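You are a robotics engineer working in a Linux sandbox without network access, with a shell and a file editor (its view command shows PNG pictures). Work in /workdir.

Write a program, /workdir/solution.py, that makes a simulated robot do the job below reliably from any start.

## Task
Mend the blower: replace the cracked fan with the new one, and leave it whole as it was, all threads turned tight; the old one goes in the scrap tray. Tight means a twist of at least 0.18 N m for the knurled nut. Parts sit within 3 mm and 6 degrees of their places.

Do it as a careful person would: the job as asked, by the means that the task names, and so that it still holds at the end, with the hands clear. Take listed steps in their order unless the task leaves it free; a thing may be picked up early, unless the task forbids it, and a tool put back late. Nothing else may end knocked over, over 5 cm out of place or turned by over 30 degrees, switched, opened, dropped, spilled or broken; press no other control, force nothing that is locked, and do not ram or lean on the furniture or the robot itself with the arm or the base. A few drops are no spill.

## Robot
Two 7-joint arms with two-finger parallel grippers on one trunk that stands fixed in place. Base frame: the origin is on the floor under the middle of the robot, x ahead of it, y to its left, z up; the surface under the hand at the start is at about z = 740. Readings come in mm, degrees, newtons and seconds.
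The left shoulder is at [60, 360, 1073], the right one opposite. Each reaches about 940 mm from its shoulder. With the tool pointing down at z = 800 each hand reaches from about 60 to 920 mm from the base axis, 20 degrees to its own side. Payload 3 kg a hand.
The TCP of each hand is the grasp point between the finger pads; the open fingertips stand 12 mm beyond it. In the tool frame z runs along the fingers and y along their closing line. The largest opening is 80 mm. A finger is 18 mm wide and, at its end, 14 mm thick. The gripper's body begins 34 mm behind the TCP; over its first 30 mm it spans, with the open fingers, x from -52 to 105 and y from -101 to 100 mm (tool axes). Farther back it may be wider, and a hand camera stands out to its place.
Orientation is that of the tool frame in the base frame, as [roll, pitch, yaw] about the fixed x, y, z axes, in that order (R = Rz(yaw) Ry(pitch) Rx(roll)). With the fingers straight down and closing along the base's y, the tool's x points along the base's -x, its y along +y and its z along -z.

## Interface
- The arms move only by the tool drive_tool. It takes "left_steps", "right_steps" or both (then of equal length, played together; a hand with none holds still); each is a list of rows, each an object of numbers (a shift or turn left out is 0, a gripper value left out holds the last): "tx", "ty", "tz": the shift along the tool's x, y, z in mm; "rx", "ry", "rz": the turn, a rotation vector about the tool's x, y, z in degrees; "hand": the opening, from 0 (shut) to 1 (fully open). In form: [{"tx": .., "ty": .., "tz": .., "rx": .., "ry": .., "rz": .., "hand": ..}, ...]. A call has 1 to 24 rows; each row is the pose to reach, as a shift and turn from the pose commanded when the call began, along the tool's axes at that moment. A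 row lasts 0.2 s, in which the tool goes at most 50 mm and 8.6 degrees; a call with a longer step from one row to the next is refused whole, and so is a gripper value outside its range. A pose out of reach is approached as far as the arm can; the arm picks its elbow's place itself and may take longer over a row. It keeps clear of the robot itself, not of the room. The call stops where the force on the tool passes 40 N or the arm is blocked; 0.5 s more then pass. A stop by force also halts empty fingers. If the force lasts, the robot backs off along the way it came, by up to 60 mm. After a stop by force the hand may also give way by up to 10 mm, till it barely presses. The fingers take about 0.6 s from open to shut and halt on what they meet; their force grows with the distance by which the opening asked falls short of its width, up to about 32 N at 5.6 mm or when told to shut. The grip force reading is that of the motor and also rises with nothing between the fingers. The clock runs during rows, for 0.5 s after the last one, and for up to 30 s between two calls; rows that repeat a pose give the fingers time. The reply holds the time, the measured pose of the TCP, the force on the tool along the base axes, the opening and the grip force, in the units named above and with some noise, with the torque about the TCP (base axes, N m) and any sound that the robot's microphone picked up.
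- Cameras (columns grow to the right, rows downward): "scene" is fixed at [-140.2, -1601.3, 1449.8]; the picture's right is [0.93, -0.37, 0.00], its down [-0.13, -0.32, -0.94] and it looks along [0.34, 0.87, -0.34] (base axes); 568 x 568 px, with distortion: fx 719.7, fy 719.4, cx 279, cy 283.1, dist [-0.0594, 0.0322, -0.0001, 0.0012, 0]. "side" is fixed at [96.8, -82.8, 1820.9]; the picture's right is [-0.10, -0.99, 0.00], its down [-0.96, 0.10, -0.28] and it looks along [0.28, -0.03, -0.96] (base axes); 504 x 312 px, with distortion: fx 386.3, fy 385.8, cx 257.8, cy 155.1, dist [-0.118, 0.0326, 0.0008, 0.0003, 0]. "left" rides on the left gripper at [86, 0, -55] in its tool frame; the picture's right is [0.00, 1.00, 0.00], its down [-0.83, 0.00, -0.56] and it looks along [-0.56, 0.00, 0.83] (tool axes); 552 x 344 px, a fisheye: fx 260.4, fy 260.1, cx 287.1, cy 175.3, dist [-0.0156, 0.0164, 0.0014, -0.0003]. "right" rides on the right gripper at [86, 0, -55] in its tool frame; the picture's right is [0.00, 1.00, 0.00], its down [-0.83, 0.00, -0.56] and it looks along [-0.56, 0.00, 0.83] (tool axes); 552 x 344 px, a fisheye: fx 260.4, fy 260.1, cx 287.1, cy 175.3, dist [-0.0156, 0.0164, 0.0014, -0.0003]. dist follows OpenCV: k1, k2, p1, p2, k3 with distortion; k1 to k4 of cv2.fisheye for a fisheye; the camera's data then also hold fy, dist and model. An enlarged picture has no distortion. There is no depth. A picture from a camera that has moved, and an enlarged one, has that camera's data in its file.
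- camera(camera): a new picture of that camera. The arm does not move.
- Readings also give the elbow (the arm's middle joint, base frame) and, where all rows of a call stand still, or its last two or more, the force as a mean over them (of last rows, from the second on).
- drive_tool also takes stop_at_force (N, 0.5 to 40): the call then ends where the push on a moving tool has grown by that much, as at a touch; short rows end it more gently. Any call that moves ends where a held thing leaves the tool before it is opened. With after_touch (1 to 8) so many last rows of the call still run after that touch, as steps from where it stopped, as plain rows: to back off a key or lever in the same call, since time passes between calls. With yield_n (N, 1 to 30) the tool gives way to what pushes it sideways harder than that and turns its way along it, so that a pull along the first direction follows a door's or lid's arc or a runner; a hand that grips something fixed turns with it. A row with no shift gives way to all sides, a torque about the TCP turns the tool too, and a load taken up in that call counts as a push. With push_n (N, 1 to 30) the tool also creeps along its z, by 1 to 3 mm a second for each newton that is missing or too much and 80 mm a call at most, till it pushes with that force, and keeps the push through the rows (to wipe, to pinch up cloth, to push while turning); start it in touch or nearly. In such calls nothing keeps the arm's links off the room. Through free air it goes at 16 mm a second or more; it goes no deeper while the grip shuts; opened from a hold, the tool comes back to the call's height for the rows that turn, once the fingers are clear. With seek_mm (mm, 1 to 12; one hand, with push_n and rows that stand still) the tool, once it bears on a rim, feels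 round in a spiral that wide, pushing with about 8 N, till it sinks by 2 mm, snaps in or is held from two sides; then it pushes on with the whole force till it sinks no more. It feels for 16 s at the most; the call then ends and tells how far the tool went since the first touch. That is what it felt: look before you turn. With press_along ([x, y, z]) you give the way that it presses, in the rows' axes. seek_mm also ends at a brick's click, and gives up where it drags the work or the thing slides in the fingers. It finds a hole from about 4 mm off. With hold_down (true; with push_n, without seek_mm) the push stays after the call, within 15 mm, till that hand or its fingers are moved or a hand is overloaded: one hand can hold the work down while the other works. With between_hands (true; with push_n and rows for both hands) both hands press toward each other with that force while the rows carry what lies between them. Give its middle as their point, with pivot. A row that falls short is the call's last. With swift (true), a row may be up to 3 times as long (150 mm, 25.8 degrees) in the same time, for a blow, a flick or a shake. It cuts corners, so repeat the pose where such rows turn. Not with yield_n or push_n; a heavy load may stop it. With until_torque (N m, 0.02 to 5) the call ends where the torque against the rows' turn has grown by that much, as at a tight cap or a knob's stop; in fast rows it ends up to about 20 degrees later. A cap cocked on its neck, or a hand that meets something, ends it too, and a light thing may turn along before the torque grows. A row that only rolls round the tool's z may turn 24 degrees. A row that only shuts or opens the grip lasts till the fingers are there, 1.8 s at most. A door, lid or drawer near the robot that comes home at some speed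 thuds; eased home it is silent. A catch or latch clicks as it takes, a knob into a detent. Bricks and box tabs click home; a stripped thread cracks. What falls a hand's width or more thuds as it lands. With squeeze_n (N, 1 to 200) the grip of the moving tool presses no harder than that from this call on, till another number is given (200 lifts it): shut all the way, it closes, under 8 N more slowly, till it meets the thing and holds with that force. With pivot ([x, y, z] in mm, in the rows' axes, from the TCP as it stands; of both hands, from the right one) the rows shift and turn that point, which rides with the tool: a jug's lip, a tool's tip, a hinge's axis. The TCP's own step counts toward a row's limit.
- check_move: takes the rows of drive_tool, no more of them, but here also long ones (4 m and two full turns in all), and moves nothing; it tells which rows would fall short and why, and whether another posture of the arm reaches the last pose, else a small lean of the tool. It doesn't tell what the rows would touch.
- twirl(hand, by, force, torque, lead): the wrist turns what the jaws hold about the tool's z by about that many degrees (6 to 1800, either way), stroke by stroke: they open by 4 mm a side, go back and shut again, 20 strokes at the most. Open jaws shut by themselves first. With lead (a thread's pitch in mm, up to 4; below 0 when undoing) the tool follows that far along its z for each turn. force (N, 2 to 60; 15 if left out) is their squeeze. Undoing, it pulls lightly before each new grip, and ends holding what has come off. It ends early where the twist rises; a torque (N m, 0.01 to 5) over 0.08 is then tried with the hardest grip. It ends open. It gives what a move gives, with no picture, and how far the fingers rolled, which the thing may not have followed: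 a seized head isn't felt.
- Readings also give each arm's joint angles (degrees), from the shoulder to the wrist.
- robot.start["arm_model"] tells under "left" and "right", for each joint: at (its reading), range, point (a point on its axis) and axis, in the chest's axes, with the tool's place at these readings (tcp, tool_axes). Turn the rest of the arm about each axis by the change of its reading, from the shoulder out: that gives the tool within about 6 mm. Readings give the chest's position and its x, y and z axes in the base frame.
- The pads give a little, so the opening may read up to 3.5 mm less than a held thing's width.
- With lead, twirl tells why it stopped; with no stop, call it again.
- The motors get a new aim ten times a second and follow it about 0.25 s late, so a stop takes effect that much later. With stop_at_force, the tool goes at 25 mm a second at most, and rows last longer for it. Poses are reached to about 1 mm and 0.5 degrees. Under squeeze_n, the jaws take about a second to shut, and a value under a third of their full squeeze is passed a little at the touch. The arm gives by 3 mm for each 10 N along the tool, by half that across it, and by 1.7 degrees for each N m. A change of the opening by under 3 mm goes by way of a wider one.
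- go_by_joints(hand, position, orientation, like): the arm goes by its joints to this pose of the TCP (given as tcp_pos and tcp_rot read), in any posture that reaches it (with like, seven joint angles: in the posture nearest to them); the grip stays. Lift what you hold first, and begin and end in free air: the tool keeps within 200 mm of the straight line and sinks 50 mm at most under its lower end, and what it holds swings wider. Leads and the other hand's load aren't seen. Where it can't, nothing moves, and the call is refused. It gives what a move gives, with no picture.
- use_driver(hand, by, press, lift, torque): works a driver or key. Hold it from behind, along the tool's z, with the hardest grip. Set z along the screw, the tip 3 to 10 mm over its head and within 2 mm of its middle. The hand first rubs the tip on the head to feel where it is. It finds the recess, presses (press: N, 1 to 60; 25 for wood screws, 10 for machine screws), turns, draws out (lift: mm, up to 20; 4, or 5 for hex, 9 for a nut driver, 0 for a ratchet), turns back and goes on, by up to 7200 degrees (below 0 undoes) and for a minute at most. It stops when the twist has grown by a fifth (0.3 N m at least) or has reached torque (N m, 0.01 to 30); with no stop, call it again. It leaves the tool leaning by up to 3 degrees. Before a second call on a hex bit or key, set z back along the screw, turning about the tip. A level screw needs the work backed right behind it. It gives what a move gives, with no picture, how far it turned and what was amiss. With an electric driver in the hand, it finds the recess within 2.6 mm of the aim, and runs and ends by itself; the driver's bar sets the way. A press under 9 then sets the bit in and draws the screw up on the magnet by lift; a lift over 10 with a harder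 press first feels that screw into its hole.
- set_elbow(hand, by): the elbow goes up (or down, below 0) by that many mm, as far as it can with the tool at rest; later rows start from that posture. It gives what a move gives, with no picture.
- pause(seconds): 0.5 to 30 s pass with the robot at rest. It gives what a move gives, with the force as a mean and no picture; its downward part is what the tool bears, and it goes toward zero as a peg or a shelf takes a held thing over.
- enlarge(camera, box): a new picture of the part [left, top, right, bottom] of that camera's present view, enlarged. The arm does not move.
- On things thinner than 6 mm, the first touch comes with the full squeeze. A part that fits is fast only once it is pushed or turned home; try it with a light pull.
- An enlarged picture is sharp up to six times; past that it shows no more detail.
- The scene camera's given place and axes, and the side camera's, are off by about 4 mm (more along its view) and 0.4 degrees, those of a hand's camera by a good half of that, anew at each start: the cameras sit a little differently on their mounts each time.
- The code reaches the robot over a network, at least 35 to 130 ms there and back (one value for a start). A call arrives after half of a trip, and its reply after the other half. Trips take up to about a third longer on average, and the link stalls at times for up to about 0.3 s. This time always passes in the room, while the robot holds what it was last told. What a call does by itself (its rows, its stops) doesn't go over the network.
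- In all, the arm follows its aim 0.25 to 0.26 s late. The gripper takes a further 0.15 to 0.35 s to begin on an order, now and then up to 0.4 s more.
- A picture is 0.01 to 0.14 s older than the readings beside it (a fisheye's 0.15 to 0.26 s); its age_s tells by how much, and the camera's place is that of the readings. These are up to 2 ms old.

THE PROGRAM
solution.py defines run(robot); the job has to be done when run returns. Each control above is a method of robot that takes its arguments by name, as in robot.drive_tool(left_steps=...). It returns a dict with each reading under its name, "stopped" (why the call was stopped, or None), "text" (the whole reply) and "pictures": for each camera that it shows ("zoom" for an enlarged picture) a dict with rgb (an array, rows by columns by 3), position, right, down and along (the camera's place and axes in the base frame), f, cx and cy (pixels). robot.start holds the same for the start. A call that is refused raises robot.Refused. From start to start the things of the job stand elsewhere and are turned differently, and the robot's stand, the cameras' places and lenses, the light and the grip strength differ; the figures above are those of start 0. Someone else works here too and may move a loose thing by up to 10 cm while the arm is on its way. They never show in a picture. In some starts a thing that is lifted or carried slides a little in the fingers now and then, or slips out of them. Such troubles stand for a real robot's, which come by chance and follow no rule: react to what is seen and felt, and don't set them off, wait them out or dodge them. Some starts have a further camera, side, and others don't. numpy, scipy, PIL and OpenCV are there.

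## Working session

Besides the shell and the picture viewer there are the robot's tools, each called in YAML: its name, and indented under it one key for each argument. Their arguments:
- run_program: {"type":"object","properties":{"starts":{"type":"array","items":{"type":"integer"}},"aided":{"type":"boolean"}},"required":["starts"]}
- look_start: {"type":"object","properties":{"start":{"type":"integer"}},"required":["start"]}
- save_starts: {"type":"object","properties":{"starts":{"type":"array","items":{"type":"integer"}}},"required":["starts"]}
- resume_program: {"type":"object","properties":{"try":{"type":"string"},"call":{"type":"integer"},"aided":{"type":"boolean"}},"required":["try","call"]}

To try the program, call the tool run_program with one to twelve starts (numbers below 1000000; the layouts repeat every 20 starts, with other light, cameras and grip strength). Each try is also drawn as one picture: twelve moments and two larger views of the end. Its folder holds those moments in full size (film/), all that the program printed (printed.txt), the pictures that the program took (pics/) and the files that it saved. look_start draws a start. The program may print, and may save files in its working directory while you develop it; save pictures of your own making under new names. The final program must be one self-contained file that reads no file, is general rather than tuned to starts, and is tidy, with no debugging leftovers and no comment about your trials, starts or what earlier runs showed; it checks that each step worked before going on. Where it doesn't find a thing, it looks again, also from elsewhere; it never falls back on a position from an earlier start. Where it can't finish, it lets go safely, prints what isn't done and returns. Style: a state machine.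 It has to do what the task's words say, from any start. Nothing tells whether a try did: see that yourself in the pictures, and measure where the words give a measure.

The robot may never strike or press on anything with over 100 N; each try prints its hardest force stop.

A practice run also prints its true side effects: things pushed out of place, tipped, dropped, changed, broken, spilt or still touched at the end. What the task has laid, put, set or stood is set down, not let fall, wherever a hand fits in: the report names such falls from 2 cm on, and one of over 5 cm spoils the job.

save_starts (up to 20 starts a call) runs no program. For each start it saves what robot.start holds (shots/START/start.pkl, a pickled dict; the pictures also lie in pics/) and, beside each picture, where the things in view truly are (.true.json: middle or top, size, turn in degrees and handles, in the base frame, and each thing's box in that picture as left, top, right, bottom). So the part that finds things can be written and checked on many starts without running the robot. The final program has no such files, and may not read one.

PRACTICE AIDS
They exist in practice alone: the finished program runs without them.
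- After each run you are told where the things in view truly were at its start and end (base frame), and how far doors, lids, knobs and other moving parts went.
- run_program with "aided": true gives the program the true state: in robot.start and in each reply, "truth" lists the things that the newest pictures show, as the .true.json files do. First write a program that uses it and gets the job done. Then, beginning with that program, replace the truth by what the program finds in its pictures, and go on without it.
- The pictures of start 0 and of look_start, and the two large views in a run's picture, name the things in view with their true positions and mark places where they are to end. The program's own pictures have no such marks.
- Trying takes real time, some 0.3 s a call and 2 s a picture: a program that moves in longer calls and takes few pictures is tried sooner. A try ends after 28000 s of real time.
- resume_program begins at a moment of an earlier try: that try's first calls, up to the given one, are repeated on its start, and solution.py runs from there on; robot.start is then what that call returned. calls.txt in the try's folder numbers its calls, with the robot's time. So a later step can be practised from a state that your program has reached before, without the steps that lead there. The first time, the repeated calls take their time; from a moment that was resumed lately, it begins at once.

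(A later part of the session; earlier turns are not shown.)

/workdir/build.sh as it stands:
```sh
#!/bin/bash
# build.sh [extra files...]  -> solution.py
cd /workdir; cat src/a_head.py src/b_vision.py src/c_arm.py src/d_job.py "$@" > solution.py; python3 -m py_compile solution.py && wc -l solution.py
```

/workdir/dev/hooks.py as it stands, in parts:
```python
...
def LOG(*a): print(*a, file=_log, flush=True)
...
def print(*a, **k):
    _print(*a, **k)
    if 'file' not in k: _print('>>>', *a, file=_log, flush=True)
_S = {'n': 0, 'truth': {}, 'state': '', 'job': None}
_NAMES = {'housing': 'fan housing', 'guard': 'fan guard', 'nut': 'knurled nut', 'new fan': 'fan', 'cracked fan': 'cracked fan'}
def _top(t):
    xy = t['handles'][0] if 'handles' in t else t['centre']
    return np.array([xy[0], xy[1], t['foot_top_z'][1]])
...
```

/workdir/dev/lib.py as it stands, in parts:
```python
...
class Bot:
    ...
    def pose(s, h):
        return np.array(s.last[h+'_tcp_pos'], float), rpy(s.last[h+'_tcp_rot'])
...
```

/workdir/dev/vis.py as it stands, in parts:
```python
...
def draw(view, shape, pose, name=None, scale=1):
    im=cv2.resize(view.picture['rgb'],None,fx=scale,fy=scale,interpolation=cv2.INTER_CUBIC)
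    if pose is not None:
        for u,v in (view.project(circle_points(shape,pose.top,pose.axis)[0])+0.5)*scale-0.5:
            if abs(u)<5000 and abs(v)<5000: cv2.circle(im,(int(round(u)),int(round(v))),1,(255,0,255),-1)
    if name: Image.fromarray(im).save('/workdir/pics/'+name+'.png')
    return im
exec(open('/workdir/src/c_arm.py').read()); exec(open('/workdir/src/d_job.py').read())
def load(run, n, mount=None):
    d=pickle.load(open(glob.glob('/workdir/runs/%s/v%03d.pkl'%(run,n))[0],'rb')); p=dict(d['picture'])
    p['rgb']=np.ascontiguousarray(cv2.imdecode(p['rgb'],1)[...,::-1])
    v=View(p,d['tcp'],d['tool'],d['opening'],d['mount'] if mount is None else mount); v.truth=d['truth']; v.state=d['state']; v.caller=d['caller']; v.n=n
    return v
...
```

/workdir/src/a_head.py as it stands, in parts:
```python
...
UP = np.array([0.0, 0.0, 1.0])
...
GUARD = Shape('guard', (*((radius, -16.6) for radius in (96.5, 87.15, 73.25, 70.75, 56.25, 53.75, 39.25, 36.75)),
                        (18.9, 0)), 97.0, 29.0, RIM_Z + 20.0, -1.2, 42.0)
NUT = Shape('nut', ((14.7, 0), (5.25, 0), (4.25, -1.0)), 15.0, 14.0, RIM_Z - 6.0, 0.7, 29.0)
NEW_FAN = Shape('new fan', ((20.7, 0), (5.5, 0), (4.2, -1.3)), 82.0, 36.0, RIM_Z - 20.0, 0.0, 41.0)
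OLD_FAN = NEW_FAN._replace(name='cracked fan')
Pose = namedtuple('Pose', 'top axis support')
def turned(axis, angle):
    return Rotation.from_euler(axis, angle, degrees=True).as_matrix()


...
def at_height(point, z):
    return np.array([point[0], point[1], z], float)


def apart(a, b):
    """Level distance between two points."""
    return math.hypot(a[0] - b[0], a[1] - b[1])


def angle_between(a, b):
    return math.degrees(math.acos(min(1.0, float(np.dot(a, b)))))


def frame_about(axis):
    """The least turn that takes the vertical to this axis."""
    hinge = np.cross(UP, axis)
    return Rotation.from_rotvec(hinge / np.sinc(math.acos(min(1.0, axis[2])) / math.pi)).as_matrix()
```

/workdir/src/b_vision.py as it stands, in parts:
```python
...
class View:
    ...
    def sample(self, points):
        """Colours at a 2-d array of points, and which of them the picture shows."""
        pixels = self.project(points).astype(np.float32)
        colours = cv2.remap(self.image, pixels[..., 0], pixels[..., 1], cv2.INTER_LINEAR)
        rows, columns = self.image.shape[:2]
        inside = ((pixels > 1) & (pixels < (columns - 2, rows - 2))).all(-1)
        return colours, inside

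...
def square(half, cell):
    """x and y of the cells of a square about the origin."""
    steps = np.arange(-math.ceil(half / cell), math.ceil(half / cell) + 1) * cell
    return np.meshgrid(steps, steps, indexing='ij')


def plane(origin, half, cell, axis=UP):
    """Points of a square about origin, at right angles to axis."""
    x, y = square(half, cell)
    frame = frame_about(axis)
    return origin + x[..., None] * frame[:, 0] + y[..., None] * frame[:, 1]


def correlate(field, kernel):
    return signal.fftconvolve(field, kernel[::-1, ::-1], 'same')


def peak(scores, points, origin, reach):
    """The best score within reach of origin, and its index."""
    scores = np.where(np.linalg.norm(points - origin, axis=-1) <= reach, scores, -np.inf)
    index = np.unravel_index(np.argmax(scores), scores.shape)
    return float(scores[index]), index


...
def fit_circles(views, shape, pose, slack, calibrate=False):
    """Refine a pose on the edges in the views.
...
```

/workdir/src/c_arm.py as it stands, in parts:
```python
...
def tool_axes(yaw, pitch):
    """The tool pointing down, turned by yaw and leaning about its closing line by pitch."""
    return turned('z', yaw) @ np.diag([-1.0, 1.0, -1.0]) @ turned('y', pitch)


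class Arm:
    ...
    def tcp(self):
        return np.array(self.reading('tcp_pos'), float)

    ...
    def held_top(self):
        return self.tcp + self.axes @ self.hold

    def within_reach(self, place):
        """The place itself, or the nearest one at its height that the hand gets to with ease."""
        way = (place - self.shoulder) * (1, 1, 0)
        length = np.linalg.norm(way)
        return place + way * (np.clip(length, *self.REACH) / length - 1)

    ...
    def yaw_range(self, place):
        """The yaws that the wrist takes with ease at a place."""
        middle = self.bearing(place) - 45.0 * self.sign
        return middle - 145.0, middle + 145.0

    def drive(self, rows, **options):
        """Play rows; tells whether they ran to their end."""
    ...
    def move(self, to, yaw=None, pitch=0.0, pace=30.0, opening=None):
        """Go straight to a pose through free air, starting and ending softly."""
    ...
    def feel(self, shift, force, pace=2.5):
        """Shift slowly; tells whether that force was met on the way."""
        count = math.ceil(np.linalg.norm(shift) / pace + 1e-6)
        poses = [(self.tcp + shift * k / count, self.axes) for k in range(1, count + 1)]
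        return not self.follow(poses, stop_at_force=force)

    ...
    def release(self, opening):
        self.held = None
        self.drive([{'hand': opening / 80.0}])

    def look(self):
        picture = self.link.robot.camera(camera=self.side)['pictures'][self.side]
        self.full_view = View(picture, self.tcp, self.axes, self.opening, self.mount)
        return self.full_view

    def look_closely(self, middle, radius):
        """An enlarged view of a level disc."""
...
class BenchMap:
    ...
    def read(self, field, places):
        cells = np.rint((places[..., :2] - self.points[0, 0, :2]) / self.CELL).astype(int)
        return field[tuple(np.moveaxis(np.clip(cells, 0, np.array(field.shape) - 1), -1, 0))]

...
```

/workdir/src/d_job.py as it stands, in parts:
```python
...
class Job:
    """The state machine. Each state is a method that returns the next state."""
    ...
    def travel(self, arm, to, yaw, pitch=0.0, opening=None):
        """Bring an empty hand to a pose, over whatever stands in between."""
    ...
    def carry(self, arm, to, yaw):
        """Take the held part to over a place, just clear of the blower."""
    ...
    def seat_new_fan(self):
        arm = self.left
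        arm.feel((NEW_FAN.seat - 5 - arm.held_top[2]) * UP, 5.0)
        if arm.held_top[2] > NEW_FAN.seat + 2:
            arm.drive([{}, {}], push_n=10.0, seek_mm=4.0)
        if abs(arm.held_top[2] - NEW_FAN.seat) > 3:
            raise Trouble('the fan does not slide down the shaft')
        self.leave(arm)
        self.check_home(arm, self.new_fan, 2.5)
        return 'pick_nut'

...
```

```bash
cd /workdir && cat > dev/drops1.py <<'EOF'

# ===== data on fallen parts =====
def _shoot(s, arm, name, tag):
    arm.move(at_height(arm.tcp, max(arm.tcp[2], 960.0)))
    here = arm.tcp
    for k, (yaw, back, z, pitch) in enumerate(((0.0, 25.0, 960.0, 0.0), (-90.0 * arm.sign, 10.0, 960.0, 0.0), (-180.0 * arm.sign, 0.0, 1000.0, 0.0))):
        lo, hi = arm.yaw_range(here); yaw = float(np.clip(yaw, lo, hi))
        s.travel(arm, arm.within_reach(at_height(here, z) + back * tool_axes(yaw, 0)[:, 0]), yaw, pitch, opening=80.0)
        v = arm.look()
        t = _S['truth'][name]
        w = arm.look_closely(at_height(here, 800.0), 150.0)
        c = _top(t); c[2] -= 5
        z = arm.look_closely(c, 120.0 if name == 'fan guard' else 45.0)
        LOG('DROP', tag, k, v.n, w.n, z.n, _S['truth'][name])
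def _drop(s, arm, d, az, tag, pitch=0.0):
    name = _NAMES[arm.held.shape.name]
    to = s.housing.top + d * np.array([math.cos(math.radians(az)), math.sin(math.radians(az)), 0])
    s.carry(arm, to, 0.0)
    if pitch: arm.move(arm.tcp, 0.0, pitch)
    arm.release(80.0)
    _shoot(s, arm, name, tag)
_PLANS = [dict(g=(45, 80)), dict(g=(85, 100)), dict(g=(110, 70)), dict(g=(150, 110)),
          dict(n=(40, -90), o=(8, -90), f=(250, 90, 25)), dict(n=(60, -60), o=(20, -100), f=(150, 90)), dict(n=(90, -120), o=(40, -80), f=(175, 110)),
          dict(n=(110, -90), o=(60, -90), f=(125, 80)), dict(n=(200, -150, 30), o=(80, -110), f=(220, 120, 35)), dict(n=(180, -140), o=(100, -70), f=(105, 100)),
          dict(n=(190, -150, 40), o=(130, -90), f=(30, 80)), dict(n=(25, -30), o=(205, -90), f=(55, 100))]
def _plan(s):
    return _PLANS[_S['plan']]
def _pg(s, f=Job.park_guard):
    p = _plan(s)
    if 'g' in p: _drop(s, s.left, *p['g'][:2], 'g%s' % (p['g'],)); raise SystemExit
    return f(s)
def _pn(s):
    p = _plan(s); _drop(s, s.right, *p['n'][:2], 'n%s' % (p['n'],), *p['n'][2:]); return 'pull_old_fan'
def _po(s):
    p = _plan(s); _drop(s, s.right, *p['o'][:2], 'o%s' % (p['o'],), *p['o'][2:]); return 'pick_new_fan'
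def _pf(s):
    p = _plan(s); _drop(s, s.left, *p['f'][:2], 'f%s' % (p['f'],), *p['f'][2:]); raise SystemExit
Job.park_guard, Job.park_nut, Job.scrap_old_fan, Job.bring_new_fan = _pg, _pn, _po, _pf
Job.MOST_TROUBLES = 1
_run = run
_BLOWERS = [(445,58),(433,16),(635,-44),(520,113),(443,-81),(441,-133),(519,-190),(544,31),(411,-46),(412,-124),(441,-37),(448,-40),(547,-16),(494,74),(458,-130),(440,54),(462,-23),(510,-59),(413,65),(418,-18)]
def _layout(robot):
    c = [t for t in robot.start['truth'] if t['name'] in ('fan housing', 'fan guard')][0]['centre']
    return int(np.argmin([apart(c, b) for b in _BLOWERS]))
def run(robot):
    _S['plan'] = _layout(robot) % 12
    LOG('PLAN', _S['plan'])
    _run(robot)
EOF
python3 - <<'EOF'
p='/workdir/src/d_job.py'; s=open(p).read()
s=s.replace('''        arm.feel((NEW_FAN.seat - 5 - arm.held_top[2]) * UP, 5.0)
        if arm.held_top[2] > NEW_FAN.seat + 2:
            arm.drive([{}, {}], push_n=10.0, seek_mm=4.0)
''','''        if not arm.feel((NEW_FAN.seat + 4 - arm.held_top[2]) * UP, 5.0):
            arm.feel(-8 * UP, 4.0, pace=0.8)
        if arm.held_top[2] > NEW_FAN.seat + 2:
            arm.drive([{}, {}], push_n=10.0, seek_mm=4.0)
''')
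open(p,'w').write(s)
EOF
./build.sh dev/hooks.py dev/drops1.py
```

```text
1166 solution.py
```

run_program:
  starts: [41,42,43,44,45,46,47,48,49,50,51,52]
  aided: true

```text
start 41: the program ran to its end; ended at 55 s after 43 calls; force stops 0; side effects: none; picture: runs/016_start41/film.png
truly, at the start (base frame, mm): fan housing middle [445.0, 58.0, 796.0], turned -61.0 degrees; fan middle [509.0, 408.0, 758.0], turned 29.0 degrees; knurled nut middle [445.0, 58.0, 839.0], turned -61.0 degrees; fan guard middle [445.0, 58.0, 858.0], turned -61.0 degrees; cracked fan middle [442.0, 54.0, 814.0], turned -61.0 degrees; scrap top [466.0, -334.0, 744.0], turned -119.0 degrees; leaflet middle [797.0, -60.0, 873.0], turned -96.0 degrees; scrap tray middle [466.0, -334.0, 755.0], turned -119.0 degrees
truly, at the end (base frame, mm): fan housing middle [444.0, 59.0, 796.0], turned -61.0 degrees; fan middle [509.0, 408.0, 758.0], turned 29.0 degrees; knurled nut middle [444.0, 59.0, 839.0], turned -61.0 degrees; fan guard middle [452.0, 107.0, 863.0], turned -60.0 degrees; cracked fan middle [441.0, 55.0, 814.0], turned -61.0 degrees; scrap top [466.0, -334.0, 744.0], turned -119.0 degrees; scrap tray middle [466.0, -334.0, 755.0], turned -119.0 degrees; leaflet middle [797.0, -60.0, 873.0], turned -96.0 degrees

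start 42: the program ran to its end; ended at 57 s after 44 calls; force stops 0; side effects: none; picture: runs/016_start42/film.png
truly, at the start (base frame, mm): fan housing middle [433.0, 16.0, 796.0], turned -44.0 degrees; fan middle [531.0, 382.0, 758.0], turned 10.0 degrees; knurled nut middle [433.0, 16.0, 839.0], turned -44.0 degrees; fan guard middle [433.0, 16.0, 858.0], turned -44.0 degrees; cracked fan middle [432.0, 11.0, 814.0], turned -44.0 degrees; scrap top [456.0, -294.0, 744.0], turned -90.0 degrees; scrap tray middle [456.0, -294.0, 755.0], turned -90.0 degrees; leaflet middle [733.0, 23.0, 873.0], turned -83.0 degrees
truly, at the end (base frame, mm): fan housing middle [433.0, 17.0, 796.0], turned -44.0 degrees; fan middle [531.0, 382.0, 758.0], turned 10.0 degrees; knurled nut middle [433.0, 17.0, 839.0], turned -44.0 degrees; fan guard middle [408.0, 165.0, 812.0], turned -36.0 degrees; cracked fan middle [431.0, 12.0, 814.0], turned -44.0 degrees; scrap top [456.0, -294.0, 744.0], turned -90.0 degrees; leaflet middle [733.0, 23.0, 873.0], turned -83.0 degrees; scrap tray middle [456.0, -294.0, 755.0], turned -90.0 degrees

start 43: the program ran to its end; ended at 60 s after 46 calls; force stops 0; side effects: none; picture: runs/016_start43/film.png
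truly, at the start (base frame, mm): fan housing middle [635.0, -44.0, 796.0], turned -66.0 degrees; fan middle [691.0, 288.0, 758.0], turned 170.0 degrees; knurled nut middle [635.0, -44.0, 839.0], turned -66.0 degrees; fan guard middle [635.0, -44.0, 858.0], turned -66.0 degrees; cracked fan middle [632.0, -48.0, 814.0], turned -66.0 degrees; scrap top [503.0, -381.0, 744.0], turned -93.0 degrees; scrap tray middle [503.0, -381.0, 755.0], turned -93.0 degrees
truly, at the end (base frame, mm): fan housing middle [635.0, -44.0, 796.0], turned -66.0 degrees; fan middle [691.0, 288.0, 758.0], turned 170.0 degrees; knurled nut middle [635.0, -44.0, 839.0], turned -66.0 degrees; fan guard middle [680.0, 56.0, 831.0], turned -55.0 degrees; cracked fan middle [632.0, -48.0, 814.0], turned -66.0 degrees; scrap top [503.0, -381.0, 744.0], turned -93.0 degrees; leaflet middle [925.0, -106.0, 873.0], turned -86.0 degrees; scrap tray middle [503.0, -381.0, 755.0], turned -93.0 degrees

start 44: the program ran to its end; ended at 57 s after 43 calls; force stops 0; side effects: none; picture: runs/016_start44/film.png
truly, at the start (base frame, mm): fan housing middle [520.0, 113.0, 796.0], turned -67.0 degrees; fan middle [438.0, 379.0, 758.0], turned -21.0 degrees; knurled nut middle [520.0, 113.0, 839.0], turned -67.0 degrees; fan guard middle [520.0, 113.0, 858.0], turned -67.0 degrees; cracked fan middle [516.0, 109.0, 814.0], turned -67.0 degrees; scrap top [443.0, -267.0, 744.0], turned -105.0 degrees; scrap tray middle [443.0, -267.0, 755.0], turned -105.0 degrees
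truly, at the end (base frame, mm): fan housing middle [519.0, 112.0, 796.0], turned -67.0 degrees; fan middle [438.0, 383.0, 758.0], turned -21.0 degrees; knurled nut middle [519.0, 112.0, 839.0], turned -67.0 degrees; fan guard middle [458.0, 258.0, 822.0], turned -66.0 degrees; cracked fan middle [516.0, 108.0, 814.0], turned -67.0 degrees; scrap top [443.0, -267.0, 744.0], turned -105.0 degrees; scrap tray middle [443.0, -267.0, 755.0], turned -105.0 degrees

start 45: the program ran to its end; ended at 248 s after 173 calls; force stops 0; side effects: none; picture: runs/016_start45/film.png
truly, at the start (base frame, mm): fan housing middle [443.0, -81.0, 796.0], turned -141.0 degrees; fan middle [606.0, 186.0, 758.0], turned -96.0 degrees; knurled nut middle [443.0, -81.0, 839.0], turned -141.0 degrees; fan guard middle [443.0, -81.0, 858.0], turned -141.0 degrees; cracked fan middle [439.0, -79.0, 814.0], turned -141.0 degrees; scrap top [478.0, -397.0, 744.0], turned -123.0 degrees; scrap tray middle [478.0, -397.0, 755.0], turned -123.0 degrees; leaflet middle [769.0, -158.0, 873.0], turned -91.0 degrees
truly, at the end (base frame, mm): fan housing middle [443.0, -80.0, 796.0], turned -140.0 degrees; fan middle [422.0, 170.0, 771.0], turned -100.0 degrees; knurled nut middle [471.0, -179.0, 753.0], turned -37.0 degrees; fan guard middle [360.0, 155.0, 754.0], turned -145.0 degrees; cracked fan middle [477.0, -73.0, 812.0], turned -127.0 degrees; scrap top [478.0, -397.0, 744.0], turned -123.0 degrees; scrap tray middle [478.0, -397.0, 755.0], turned -123.0 degrees

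start 46: the program ran to its end; ended at 240 s after 172 calls; force stops 0; side effects: none; picture: runs/016_start46/film.png
truly, at the start (base frame, mm): fan housing middle [441.0, -133.0, 796.0], turned -93.0 degrees; fan middle [453.0, 201.0, 758.0], turned -10.0 degrees; knurled nut middle [441.0, -133.0, 839.0], turned -93.0 degrees; fan guard middle [441.0, -133.0, 858.0], turned -93.0 degrees; cracked fan middle [436.0, -135.0, 814.0], turned -93.0 degrees; scrap top [437.0, -418.0, 744.0], turned -75.0 degrees; scrap tray middle [437.0, -418.0, 755.0], turned -75.0 degrees; leaflet middle [776.0, -195.0, 873.0], turned -100.0 degrees
truly, at the end (base frame, mm): fan housing middle [440.0, -132.0, 796.0], turned -92.0 degrees; fan middle [434.0, -16.0, 808.0], turned -6.0 degrees; knurled nut middle [459.0, -219.0, 863.0], turned -159.0 degrees; fan guard middle [689.0, 210.0, 754.0], turned -93.0 degrees; cracked fan middle [440.0, -155.0, 863.0], turned -94.0 degrees; scrap top [437.0, -418.0, 744.0], turned -75.0 degrees; scrap tray middle [437.0, -418.0, 755.0], turned -75.0 degrees; leaflet middle [776.0, -195.0, 873.0], turned -100.0 degrees

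start 47: the program ran to its end; ended at 248 s after 175 calls; force stops 0; side effects: fu nut on the floor; picture: runs/016_start47/film.png
truly, at the start (base frame, mm): fan housing middle [519.0, -190.0, 796.0], turned -73.0 degrees; fan middle [491.0, 80.0, 758.0], turned 165.0 degrees; knurled nut middle [519.0, -190.0, 839.0], turned -73.0 degrees; fan guard middle [519.0, -190.0, 858.0], turned -73.0 degrees; cracked fan middle [515.0, -194.0, 814.0], turned -73.0 degrees; scrap top [534.0, -455.0, 744.0], turned -93.0 degrees; scrap tray middle [534.0, -455.0, 755.0], turned -93.0 degrees; leaflet middle [827.0, -235.0, 873.0], turned -81.0 degrees
truly, at the end (base frame, mm): fan housing middle [517.0, -192.0, 796.0], turned -72.0 degrees; fan middle [459.0, -27.0, 759.0], turned 158.0 degrees; fan guard middle [625.0, 265.0, 754.0], turned -72.0 degrees; cracked fan middle [527.0, -222.0, 831.0], turned -87.0 degrees; scrap top [534.0, -455.0, 744.0], turned -93.0 degrees; scrap tray middle [534.0, -455.0, 755.0], turned -93.0 degrees

start 48: the program ran to its end; ended at 242 s after 175 calls; force stops 0; side effects: none; picture: runs/016_start48/film.png
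truly, at the start (base frame, mm): fan housing middle [544.0, 31.0, 796.0], turned -93.0 degrees; fan middle [685.0, 448.0, 758.0], turned -124.0 degrees; knurled nut middle [544.0, 31.0, 839.0], turned -93.0 degrees; fan guard middle [544.0, 31.0, 858.0], turned -93.0 degrees; cracked fan middle [539.0, 29.0, 814.0], turned -93.0 degrees; scrap top [621.0, -260.0, 744.0], turned -82.0 degrees; scrap tray middle [621.0, -260.0, 755.0], turned -82.0 degrees; leaflet middle [893.0, 55.0, 873.0], turned -86.0 degrees
truly, at the end (base frame, mm): fan housing middle [543.0, 32.0, 796.0], turned -92.0 degrees; fan middle [425.0, 189.0, 758.0], turned -126.0 degrees; knurled nut middle [516.0, -139.0, 747.0], turned 160.0 degrees; fan guard middle [520.0, 280.0, 754.0], turned -93.0 degrees; cracked fan middle [542.0, 0.0, 831.0], turned -106.0 degrees; scrap top [621.0, -260.0, 744.0], turned -82.0 degrees; leaflet middle [893.0, 55.0, 873.0], turned -86.0 degrees; scrap tray middle [621.0, -260.0, 755.0], turned -82.0 degrees

start 49: the program ran to its end; ended at 258 s after 173 calls; force stops 0; side effects: fu nut on the floor; picture: runs/016_start49/film.png
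truly, at the start (base frame, mm): fan housing middle [411.0, -46.0, 796.0], turned -107.0 degrees; fan middle [461.0, 323.0, 758.0], turned -152.0 degrees; knurled nut middle [411.0, -46.0, 839.0], turned -107.0 degrees; fan guard middle [411.0, -46.0, 858.0], turned -107.0 degrees; cracked fan middle [406.0, -47.0, 814.0], turned -107.0 degrees; scrap top [398.0, -344.0, 744.0], turned -66.0 degrees; scrap tray middle [398.0, -344.0, 755.0], turned -66.0 degrees; leaflet middle [715.0, -1.0, 873.0], turned -99.0 degrees
truly, at the end (base frame, mm): fan housing middle [411.0, -47.0, 796.0], turned -106.0 degrees; fan middle [282.0, 142.0, 758.0], turned -148.0 degrees; fan guard middle [609.0, 510.0, 754.0], turned -107.0 degrees; cracked fan middle [380.0, -120.0, 870.0], turned -106.0 degrees; scrap top [398.0, -344.0, 744.0], turned -66.0 degrees; scrap tray middle [398.0, -344.0, 755.0], turned -66.0 degrees

start 50: the program ran to its end; ended at 182 s after 101 calls; force stops 0; side effects: fu nut is still touched; picture: runs/016_start50/film.png
truly, at the start (base frame, mm): fan housing middle [412.0, -124.0, 796.0], turned -87.0 degrees; fan middle [521.0, 149.0, 758.0], turned 88.0 degrees; knurled nut middle [412.0, -124.0, 839.0], turned -87.0 degrees; fan guard middle [412.0, -124.0, 858.0], turned -87.0 degrees; cracked fan middle [408.0, -126.0, 814.0], turned -87.0 degrees; scrap top [410.0, -491.0, 744.0], turned -114.0 degrees; scrap tray middle [410.0, -491.0, 755.0], turned -114.0 degrees; leaflet middle [724.0, -255.0, 873.0], turned -103.0 degrees
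truly, at the end (base frame, mm): fan housing middle [411.0, -123.0, 796.0], turned -86.0 degrees; fan middle [521.0, 149.0, 758.0], turned 88.0 degrees; knurled nut middle [286.0, -241.0, 882.0], turned -144.0 degrees; fan guard middle [390.0, 344.0, 754.0], turned -87.0 degrees; cracked fan middle [407.0, -126.0, 814.0], turned -86.0 degrees; scrap top [410.0, -491.0, 744.0], turned -114.0 degrees; scrap tray middle [410.0, -491.0, 755.0], turned -114.0 degrees; leaflet middle [724.0, -255.0, 873.0], turned -103.0 degrees
Could not lay the nut aside: the right hand fell short of its aim.
Could not lay the nut aside: the right hand fell short of its aim.
Could not clear the right hand: the right hand fell short of its aim.
Not done: lay the nut aside; take the cracked fan out; lay the cracked fan in the scrap tray; pick up the new fan; bring the new fan to the shaft; slide the new fan home; pick up the nut; bring the nut to the shaft; start the nut on its thread; run the nut down; tighten the nut; pick up the guard; bring the guard to the housing; press the guard on.

start 51: the program ran to its end; ended at 240 s after 172 calls; force stops 0; side effects: fu nut on the floor; fu cracked was dropped, not set down; picture: runs/016_start51/film.png
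truly, at the start (base frame, mm): fan housing middle [441.0, -37.0, 796.0], turned -93.0 degrees; fan middle [417.0, 242.0, 758.0], turned 14.0 degrees; knurled nut middle [441.0, -37.0, 839.0], turned -93.0 degrees; fan guard middle [441.0, -37.0, 858.0], turned -93.0 degrees; cracked fan middle [436.0, -39.0, 814.0], turned -93.0 degrees; scrap top [408.0, -332.0, 744.0], turned -94.0 degrees; scrap tray middle [408.0, -332.0, 755.0], turned -94.0 degrees; leaflet middle [731.0, -66.0, 873.0], turned -99.0 degrees
truly, at the end (base frame, mm): fan housing middle [440.0, -38.0, 796.0], turned -92.0 degrees; fan middle [419.0, -21.0, 826.0], turned -3.0 degrees; fan guard middle [604.0, 389.0, 754.0], turned -93.0 degrees; cracked fan middle [441.0, -263.0, 778.0], turned -98.0 degrees; scrap top [408.0, -332.0, 744.0], turned -94.0 degrees; leaflet middle [731.0, -66.0, 873.0], turned -99.0 degrees; scrap tray middle [408.0, -332.0, 755.0], turned -94.0 degrees

start 52: the program ran to its end; ended at 252 s after 183 calls; force stops 0; side effects: fu cracked was dropped, not set down; picture: runs/016_start52/film.png
truly, at the start (base frame, mm): fan housing middle [448.0, -40.0, 796.0], turned -90.0 degrees; fan middle [602.0, 271.0, 758.0], turned -109.0 degrees; knurled nut middle [448.0, -40.0, 839.0], turned -90.0 degrees; fan guard middle [448.0, -40.0, 858.0], turned -90.0 degrees; cracked fan middle [443.0, -42.0, 814.0], turned -90.0 degrees; scrap top [412.0, -332.0, 744.0], turned -92.0 degrees; leaflet middle [706.0, -97.0, 873.0], turned -95.0 degrees; scrap tray middle [412.0, -332.0, 755.0], turned -92.0 degrees
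truly, at the end (base frame, mm): fan housing middle [447.0, -41.0, 796.0], turned -89.0 degrees; fan middle [424.0, -15.0, 831.0], turned -143.0 degrees; knurled nut middle [568.0, -80.0, 754.0], turned 66.0 degrees; fan guard middle [375.0, 200.0, 754.0], turned -89.0 degrees; cracked fan middle [432.0, -303.0, 762.0], turned -100.0 degrees; scrap top [412.0, -332.0, 744.0], turned -92.0 degrees; leaflet middle [706.0, -97.0, 873.0], turned -95.0 degrees; scrap tray middle [412.0, -332.0, 755.0], turned -92.0 degrees
```

```bash
cd /workdir && cat > dev/drops_view.py <<'EOF'
exec(open('/workdir/dev/vis.py').read())
import re, ast
def drops(batch='016'):
    out=[]
    for f in sorted(glob.glob('/workdir/runs/%s_start*/log.txt'%batch)):
        run=f.split('/')[-2]
        for l in open(f):
            m=re.match(r'DROP (\w)(\(.*?\)) (\d) (\d+) (\d+) (\d+) (\{.*)',l)
            if m: out.append((run,m[1],m[2],int(m[3]),int(m[4]),int(m[5]),int(m[6]),ast.literal_eval(m[7])))
    return out
EOF
cat > /tmp/m.py <<'EOF'
exec(open('/workdir/dev/drops_view.py').read())
ims=[]
for run,kind,arg,k,a,b,c,t in drops():
    if k==0:
        print(run,kind,arg,{x:t[x] for x in t if x not in('name','size')})
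        im=cv2.resize(load(run,b).picture['rgb'],(320,320)); cv2.putText(im,run[-2:]+kind+arg,(4,16),0,0.55,(255,255,0),2); ims.append(im)
while len(ims)%7: ims.append(ims[0]*0)
Image.fromarray(np.vstack([np.hstack(ims[i:i+7]) for i in range(0,len(ims),7)])).save('/workdir/pics/m1.png')
EOF
python3 /tmp/m.py
```

```text
016_start41 g (45, 80) {'centre': [452.0, 107.0, 863.0], 'yaw': -60.0, 'tilt': 7, 'foot_top_z': [832.0, 894.0]}
016_start42 g (85, 100) {'centre': [408.0, 165.0, 812.0], 'yaw': -36.0, 'tilt': 39, 'foot_top_z': [715.0, 909.0]}
016_start43 g (110, 70) {'centre': [680.0, 56.0, 831.0], 'yaw': -55.0, 'tilt': 60, 'foot_top_z': [705.0, 956.0]}
016_start44 g (150, 110) {'centre': [458.0, 258.0, 822.0], 'yaw': -66.0, 'tilt': 31, 'foot_top_z': [759.0, 885.0]}
016_start45 n (40, -90) {'centre': [471.0, -179.0, 753.0], 'yaw': -37.0, 'tilt': 0, 'foot_top_z': [746.0, 760.0]}
016_start45 o (8, -90) {'centre': [477.0, -73.0, 812.0], 'yaw': -127.0, 'tilt': 44, 'foot_top_z': [723.0, 901.0], 'handles': [[488.0, -74.0, 817.0]]}
016_start45 f (250, 90, 25) {'centre': [422.0, 170.0, 771.0], 'yaw': -100.0, 'tilt': 0, 'foot_top_z': [753.0, 790.0], 'handles': [[428.0, 172.0, 782.0]]}
016_start46 n (60, -60) {'centre': [457.0, -196.0, 816.0], 'yaw': -158.0, 'tilt': 16, 'foot_top_z': [804.0, 828.0]}
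016_start46 o (20, -100) {'centre': [440.0, -155.0, 863.0], 'yaw': -94.0, 'tilt': 12, 'foot_top_z': [825.0, 900.0], 'handles': [[447.0, -152.0, 872.0]]}
016_start46 f (150, 90) {'centre': [434.0, -16.0, 808.0], 'yaw': -6.0, 'tilt': 66, 'foot_top_z': [714.0, 901.0], 'handles': [[433.0, -3.0, 808.0]]}
016_start47 n (90, -120) {'centre': [471.0, -269.0, 859.0], 'yaw': -144.0, 'tilt': 0, 'foot_top_z': [852.0, 866.0]}
016_start47 o (40, -80) {'centre': [527.0, -222.0, 831.0], 'yaw': -87.0, 'tilt': 37, 'foot_top_z': [768.0, 895.0], 'handles': [[532.0, -213.0, 839.0]]}
016_start47 f (175, 110) {'centre': [459.0, -27.0, 759.0], 'yaw': 158.0, 'tilt': 3, 'foot_top_z': [737.0, 781.0], 'handles': [[459.0, -32.0, 770.0]]}
016_start48 n (110, -90) {'centre': [516.0, -139.0, 747.0], 'yaw': 160.0, 'tilt': 0, 'foot_top_z': [740.0, 754.0]}
016_start48 o (60, -90) {'centre': [542.0, 0.0, 831.0], 'yaw': -106.0, 'tilt': 37, 'foot_top_z': [768.0, 895.0], 'handles': [[549.0, 7.0, 838.0]]}
016_start48 f (125, 80) {'centre': [425.0, 189.0, 758.0], 'yaw': -126.0, 'tilt': 180, 'foot_top_z': [740.0, 776.0], 'handles': [[422.0, 193.0, 747.0]]}
016_start49 n (200, -150, 30) {'centre': [1175.0, 94.0, 14.0], 'yaw': 76.0, 'tilt': 90, 'foot_top_z': [-6.0, 35.0]}
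016_start49 o (80, -110) {'centre': [380.0, -120.0, 870.0], 'yaw': -106.0, 'tilt': 7, 'foot_top_z': [841.0, 898.0], 'handles': [[385.0, -118.0, 881.0]]}
016_start49 f (220, 120, 35) {'centre': [282.0, 142.0, 758.0], 'yaw': -148.0, 'tilt': 0, 'foot_top_z': [740.0, 776.0], 'handles': [[286.0, 139.0, 769.0]]}
016_start51 n (190, -150, 40) {'centre': [366.0, -363.0, 7.0], 'yaw': -130.0, 'tilt': 180, 'foot_top_z': [0.0, 14.0]}
016_start51 o (130, -90) {'centre': [441.0, -263.0, 778.0], 'yaw': -98.0, 'tilt': 16, 'foot_top_z': [736.0, 820.0], 'handles': [[447.0, -264.0, 789.0]]}
016_start51 f (30, 80) {'centre': [419.0, -21.0, 826.0], 'yaw': -3.0, 'tilt': 36, 'foot_top_z': [750.0, 903.0], 'handles': [[420.0, -23.0, 838.0]]}
016_start52 n (25, -30) {'centre': [568.0, -80.0, 754.0], 'yaw': 66.0, 'tilt': 90, 'foot_top_z': [740.0, 769.0]}
016_start52 o (205, -90) {'centre': [432.0, -303.0, 762.0], 'yaw': -100.0, 'tilt': 0, 'foot_top_z': [744.0, 780.0], 'handles': [[437.0, -301.0, 773.0]]}
016_start52 f (55, 100) {'centre': [424.0, -15.0, 831.0], 'yaw': -143.0, 'tilt': 36, 'foot_top_z': [753.0, 909.0], 'handles': [[430.0, -23.0, 838.0]]}
```

View /workdir/pics/m1.png

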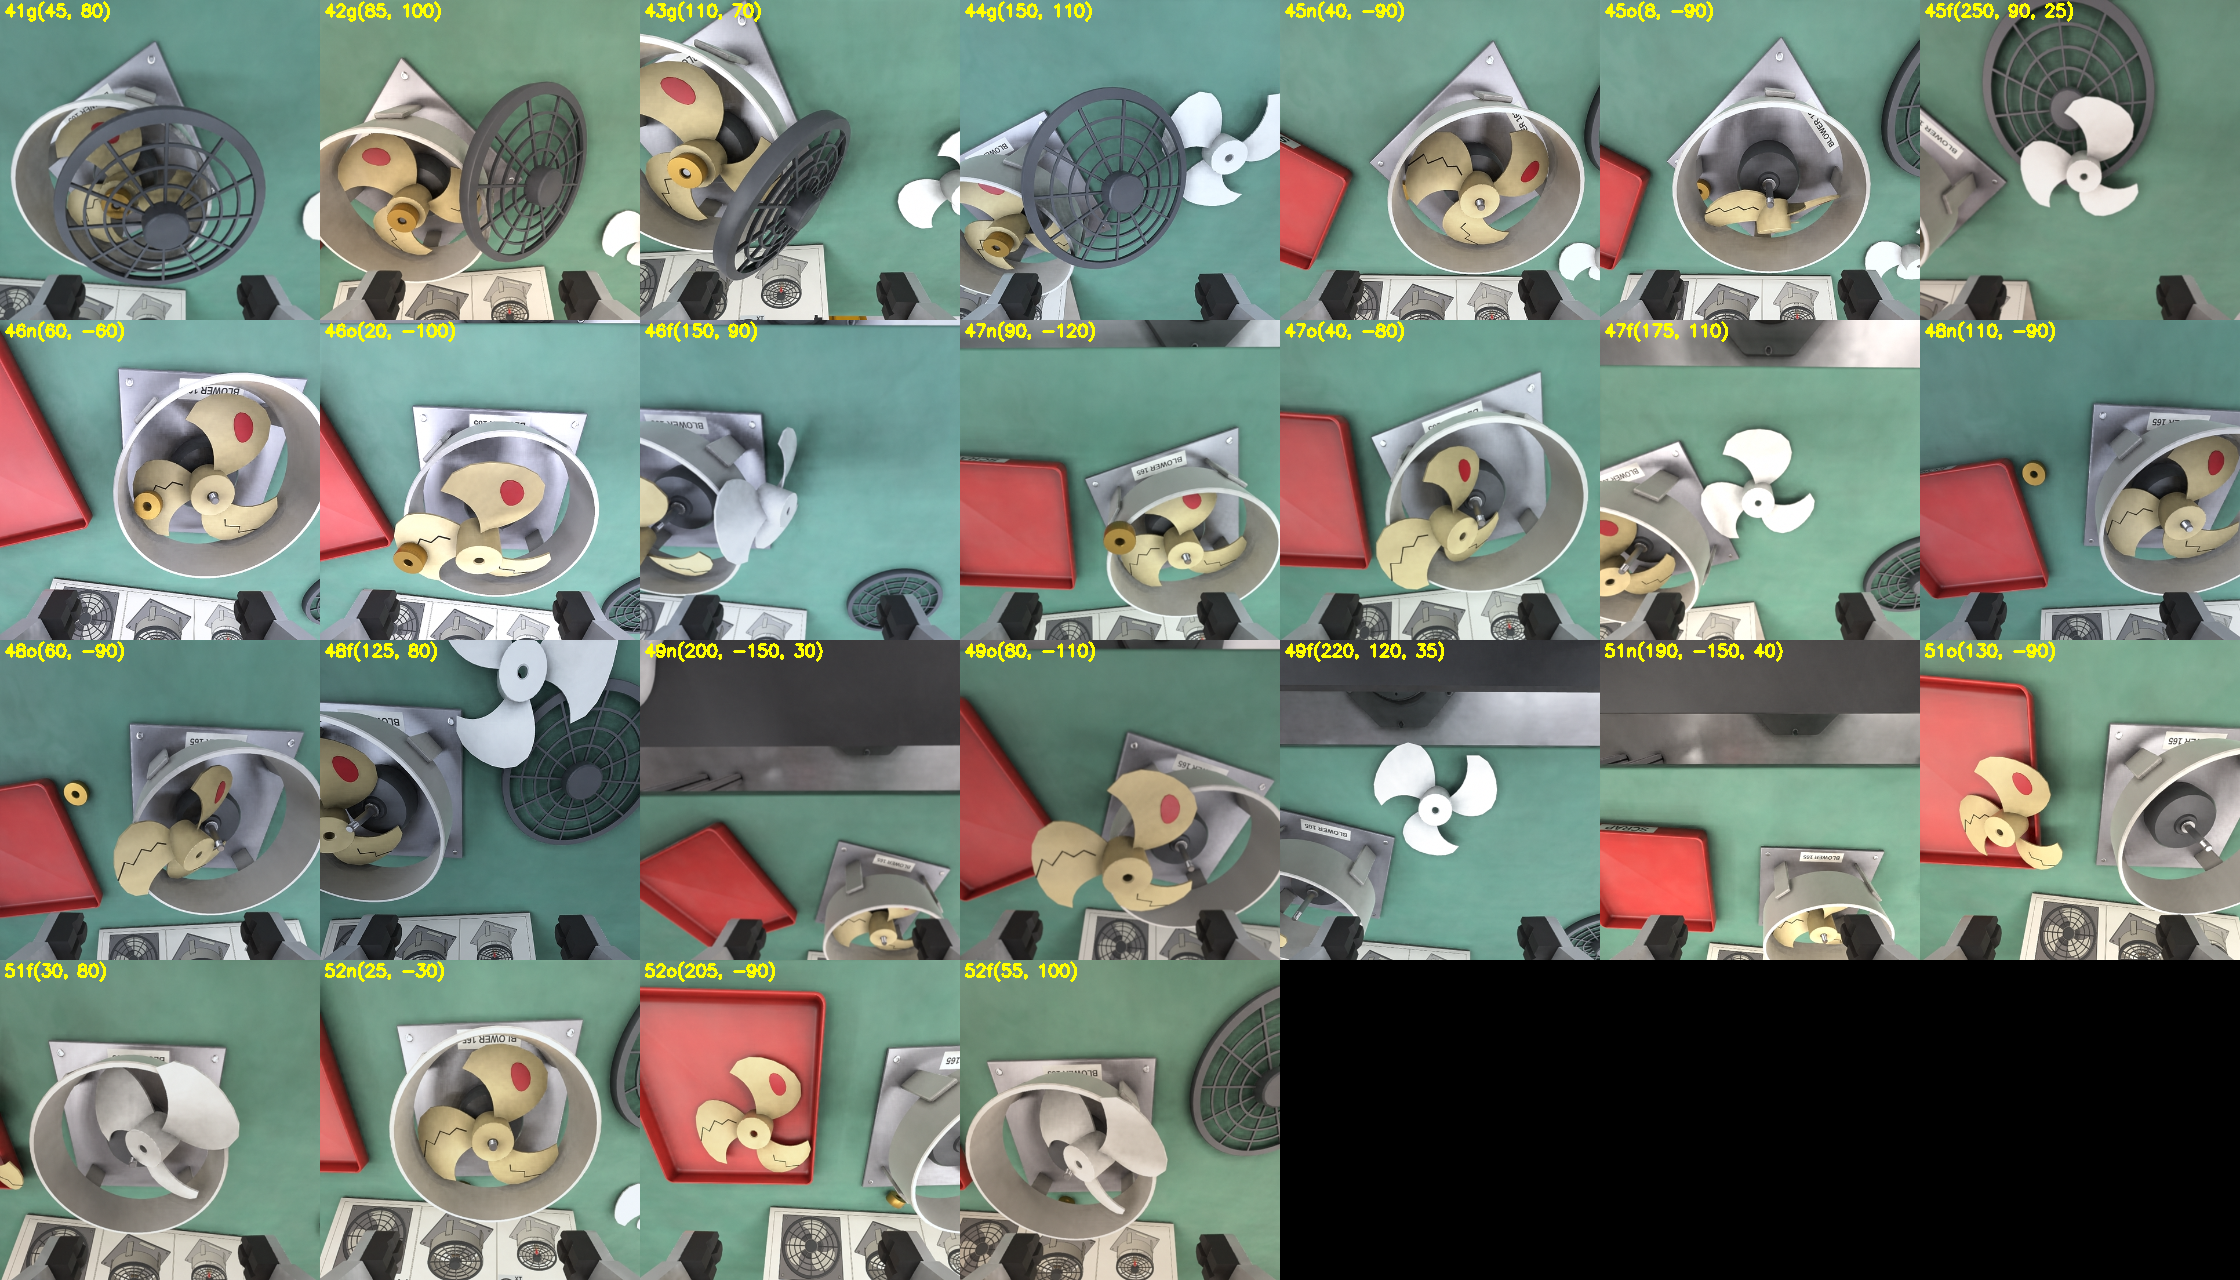

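```bash
cd /workdir && nproc && cat > dev/ask1.py <<'EOF'
import os; os.environ['OMP_NUM_THREADS']='1'; os.environ['OPENBLAS_NUM_THREADS']='1'
exec(open('/workdir/dev/drops_view.py').read())
cv2.setNumThreads(1)
def vote(views, shape, top, axis, reach, cell):
    level = shape.circles[0][1]
    radii = [radius for radius, height in shape.circles if height == level]
    origin = top + level * axis
    points = plane(origin, reach + max(radii) + 4 * cell, cell, axis)
    edges = 0
    for view in views:
        colours, inside = view.sample(points)
        shades = cv2.GaussianBlur(np.log(colours + 15), (0, 0), 0.7)
        slope = np.gradient(shades, axis=0) + 1j * np.gradient(shades, axis=1)
        e = (slope ** 2).sum(-1) / ((np.abs(slope) ** 2).sum(-1) + 0.03 ** 2)
        edges = edges + e * ndimage.binary_erosion(inside, iterations=3)/len(views)
    x, y = square(max(radii) + 3 * cell, cell)
    rings = sum(np.exp(-((np.hypot(x, y) - radius) / cell) ** 2) / math.sqrt(radius) for radius in radii)
    votes = correlate(edges, rings / rings.sum() * np.exp(-2j * np.arctan2(y, x))).real
    score, index = peak(votes, points, origin, reach)
    return Pose(points[index] - level * axis, axis, score)
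def axes_about(axis, step, rings):
    out=[]
    for ring in range(rings+1):
        n=max(1,round(360*math.sin(math.radians(ring*step))/step))
        out+=[frame_about(axis) @ turned('yz',(ring*step,360*k/n)) @ UP for k in range(n)]
    return out
KS={'g':GUARD,'n':NUT,'o':OLD_FAN,'f':NEW_FAN}
D={}
for run,kind,arg,k,a,b,c,t in drops(): D.setdefault((run,kind),[]).append((a,b,c,t))
def truepos(kind,t): return np.array(t['handles'][0] if 'handles' in t else t['centre'])
def off(kind,t,p): return np.linalg.norm(p.top-{'g':14.5,'n':7,'o':7,'f':7}[kind]*p.axis-truepos(kind,t))
def one(key):
    run,kind=key; L=D[key]; t=L[0][3]; sh=KS[kind]
    if t['centre'][2]<700: return ''
    views=[load(run,l[1]) for l in L]
    mid=at_height(views[0].tcp+[25,0,0],820.)
    out='%s %s tilt %d d %.0f: '%(run[-2:],kind,t['tilt'],np.linalg.norm(truepos(kind,t)-mid))
    t0=time.time()
    cell={'g':4,'n':1.5,'o':2,'f':2}[kind]
    for vs in [[v] for v in views]:
        V=sorted([vote(vs,sh,mid+r*ax,ax,120,cell) for r in range(-100,101,20) for ax in axes_about(UP,15,4)],key=lambda p:-p.support)
        V=[p for p in V if 745<p.top[2]<900]
        good=[i for i,p in enumerate(V) if off(kind,t,p)<22 and abs(angle_between(p.axis,UP)-t['tilt'])<13]
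        out+=' | top %.2f rank %s'%(V[0].support,'%d %.2f'%(good[0],V[good[0]].support) if good else None)
    return out+' %.0fs'%(time.time()-t0)
if __name__=='__main__':
    from multiprocessing import Pool
    with Pool(os.cpu_count()) as P:
        for o in P.imap(one,list(D)): print(o,flush=True)
EOF
timeout 560 python3 dev/ask1.py
```

```text
2
41 g tilt 7 d 43:  | top 0.40 rank 21 0.34 | top 0.45 rank 6 0.39 | top 0.35 rank 13 0.31 39s
42 g tilt 39 d 66:  | top 0.44 rank 2 0.39 | top 0.38 rank 22 0.31 | top 0.43 rank 5 0.35 39s
43 g tilt 60 d 13:  | top 0.30 rank None | top 0.38 rank 0 0.38 | top 0.39 rank 2 0.37 32s
44 g tilt 31 d 10:  | top 0.37 rank 22 0.30 | top 0.35 rank 13 0.30 | top 0.41 rank 10 0.35 33s
45 n tilt 0 d 92:  | top 0.76 rank None | top 0.87 rank 4 0.86 | top 0.77 rank 144 0.43 61s
45 o tilt 44 d 44:  | top 0.49 rank 49 0.41 | top 0.57 rank 360 0.30 | top 0.62 rank 0 0.62 41s
45 f tilt 0 d 41:  | top 0.82 rank 0 0.82 | top 0.85 rank 0 0.85 | top 0.88 rank 0 0.88 42s
46 n tilt 16 d 18:  | top 0.88 rank 7 0.84 | top 0.80 rank 2 0.74 | top 0.83 rank 6 0.80 60s
46 o tilt 12 d 53:  | top 0.78 rank 2 0.73 | top 0.80 rank 0 0.80 | top 0.88 rank 10 0.83 46s
46 f tilt 66 d 24:  | top 0.56 rank 10 0.49 | top 0.70 rank 7 0.65 | top 0.67 rank 0 0.67 41s
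47 n tilt 0 d 39:  | top 0.88 rank 0 0.88 | top 0.89 rank 0 0.89 | top 0.90 rank 0 0.90 58s
47 o tilt 37 d 28:  | top 0.81 rank 0 0.81 | top 0.68 rank 287 0.33 | top 0.80 rank 0 0.80 38s
47 f tilt 3 d 50:  | top 0.77 rank 0 0.77 | top 0.86 rank 2 0.85 | top 0.84 rank 0 0.84 37s
48 n tilt 0 d 98:  | top 0.95 rank 1 0.95 | top 0.96 rank 3 0.94 | top 0.94 rank 4 0.92 56s
48 o tilt 37 d 40:  | top 0.75 rank 22 0.63 | top 0.72 rank 254 0.40 | top 0.76 rank 8 0.69 38s
48 f tilt 180 d 165:  | top 0.64 rank None | top 0.70 rank None | top 0.62 rank None 37s

49 o tilt 7 d 61:  | top 0.73 rank 0 0.73 | top 0.76 rank 0 0.76 | top 0.85 rank 0 0.85 38s
49 f tilt 0 d 54:  | top 0.88 rank 0 0.88 | top 0.87 rank 2 0.85 | top 0.89 rank 0 0.89 41s

51 o tilt 16 d 102:  | top 0.80 rank 1 0.77 | top 0.89 rank 0 0.89 | top 0.85 rank 1 0.81 41s
51 f tilt 36 d 36:  | top 0.69 rank 0 0.69 | top 0.66 rank 1 0.61 | top 0.76 rank 0 0.76 44s
52 n tilt 90 d 121:  | top 0.80 rank None | top 0.77 rank None | top 0.84 rank None 61s
52 o tilt 0 d 74:  | top 0.88 rank 8 0.83 | top 0.90 rank 3 0.88 | top 0.88 rank 2 0.86 42s
52 f tilt 36 d 42:  | top 0.71 rank 1 0.59 | top 0.53 rank 27 0.46 | top 0.72 rank 0 0.72 41s
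```

```bash
cd /workdir && cat > dev/ask2.py <<'EOF'
__name__='x'
exec(open('/workdir/dev/ask1.py').read())
def best(poses,n): return sorted(poses,key=lambda p:-p.support)[:n]
def around(views,sh,pose,reach,cell,rises,axes): return [vote(views,sh,pose.top+r*ax,ax,reach,cell) for r in rises for ax in axes]
def find_askew(views, sh, mid, reach):
    cell=3.6 if sh is GUARD else 1.8
    seeds=[]
    for v in views:
        V=[p for p in around([v],sh,Pose(mid,UP,0),reach,cell,range(-100,101,20),axes_about(UP,15,4)) if 745<p.top[2]<910]
        V=[best(around([v],sh,p,12,cell/2,(-7,0,7),axes_about(p.axis,6,1)),1)[0] for p in best(V,25)]
        seeds+=best(V,5)
    J=[best(around(views,sh,p,20,cell/2,range(-16,17,4),axes_about(p.axis,6,1)),1)[0] for p in seeds]
    p=best(J,1)[0]
    p=best(around(views,sh,p,4,cell/4,(-2,0,2),axes_about(p.axis,3,2)),1)[0]
    return p,fit_circles(views,sh,p,(3,3,5))
def one(key):
    run,kind=key; L=D[key]; t=L[0][3]; sh=KS[kind]
    if t['centre'][2]<700: t['tilt']=-1
    views=[load(run,l[1]) for l in L]
    mid=at_height(views[0].tcp+[25,0,0],820.)
    out='%s %s tilt %d d %.0f: '%(run[-2:],kind,t['tilt'],np.linalg.norm(truepos(kind,t)-mid))
    t0=time.time()
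    p,f=find_askew(views,sh,mid,120)
    Image.fromarray(np.hstack([cv2.resize(draw(v,sh,f),(400,400)) for v in views])).save('/workdir/pics/ask_%s%s.png'%(run[-2:],kind))
    each=[round(fit_circles([v],sh,f,(.3,.3,.3)).support,2) for v in views]
    return out+'vote %.2f off %.1f | fit %.2f off %.1f tilt %.0f az %.0f top %s %s %.0fs'%(p.support,off(kind,t,p),f.support,off(kind,t,f),angle_between(f.axis,UP),math.degrees(math.atan2(f.axis[1],f.axis[0])),f.top.round(),each,time.time()-t0)
from multiprocessing import Pool
import multiprocessing
__name__='__main__'; one.__module__='__main__'
with Pool(2) as P:
    for o in P.imap(one,list(D)): print(o,flush=True)
EOF
timeout 1500 python3 dev/ask2.py > /tmp/ask2.txt 2>&1; cat /tmp/ask2.txt
```

```text
Still running in the background as job /tmp/bash_jobs.1000/c851e1c8a98a (pid 4095).
```

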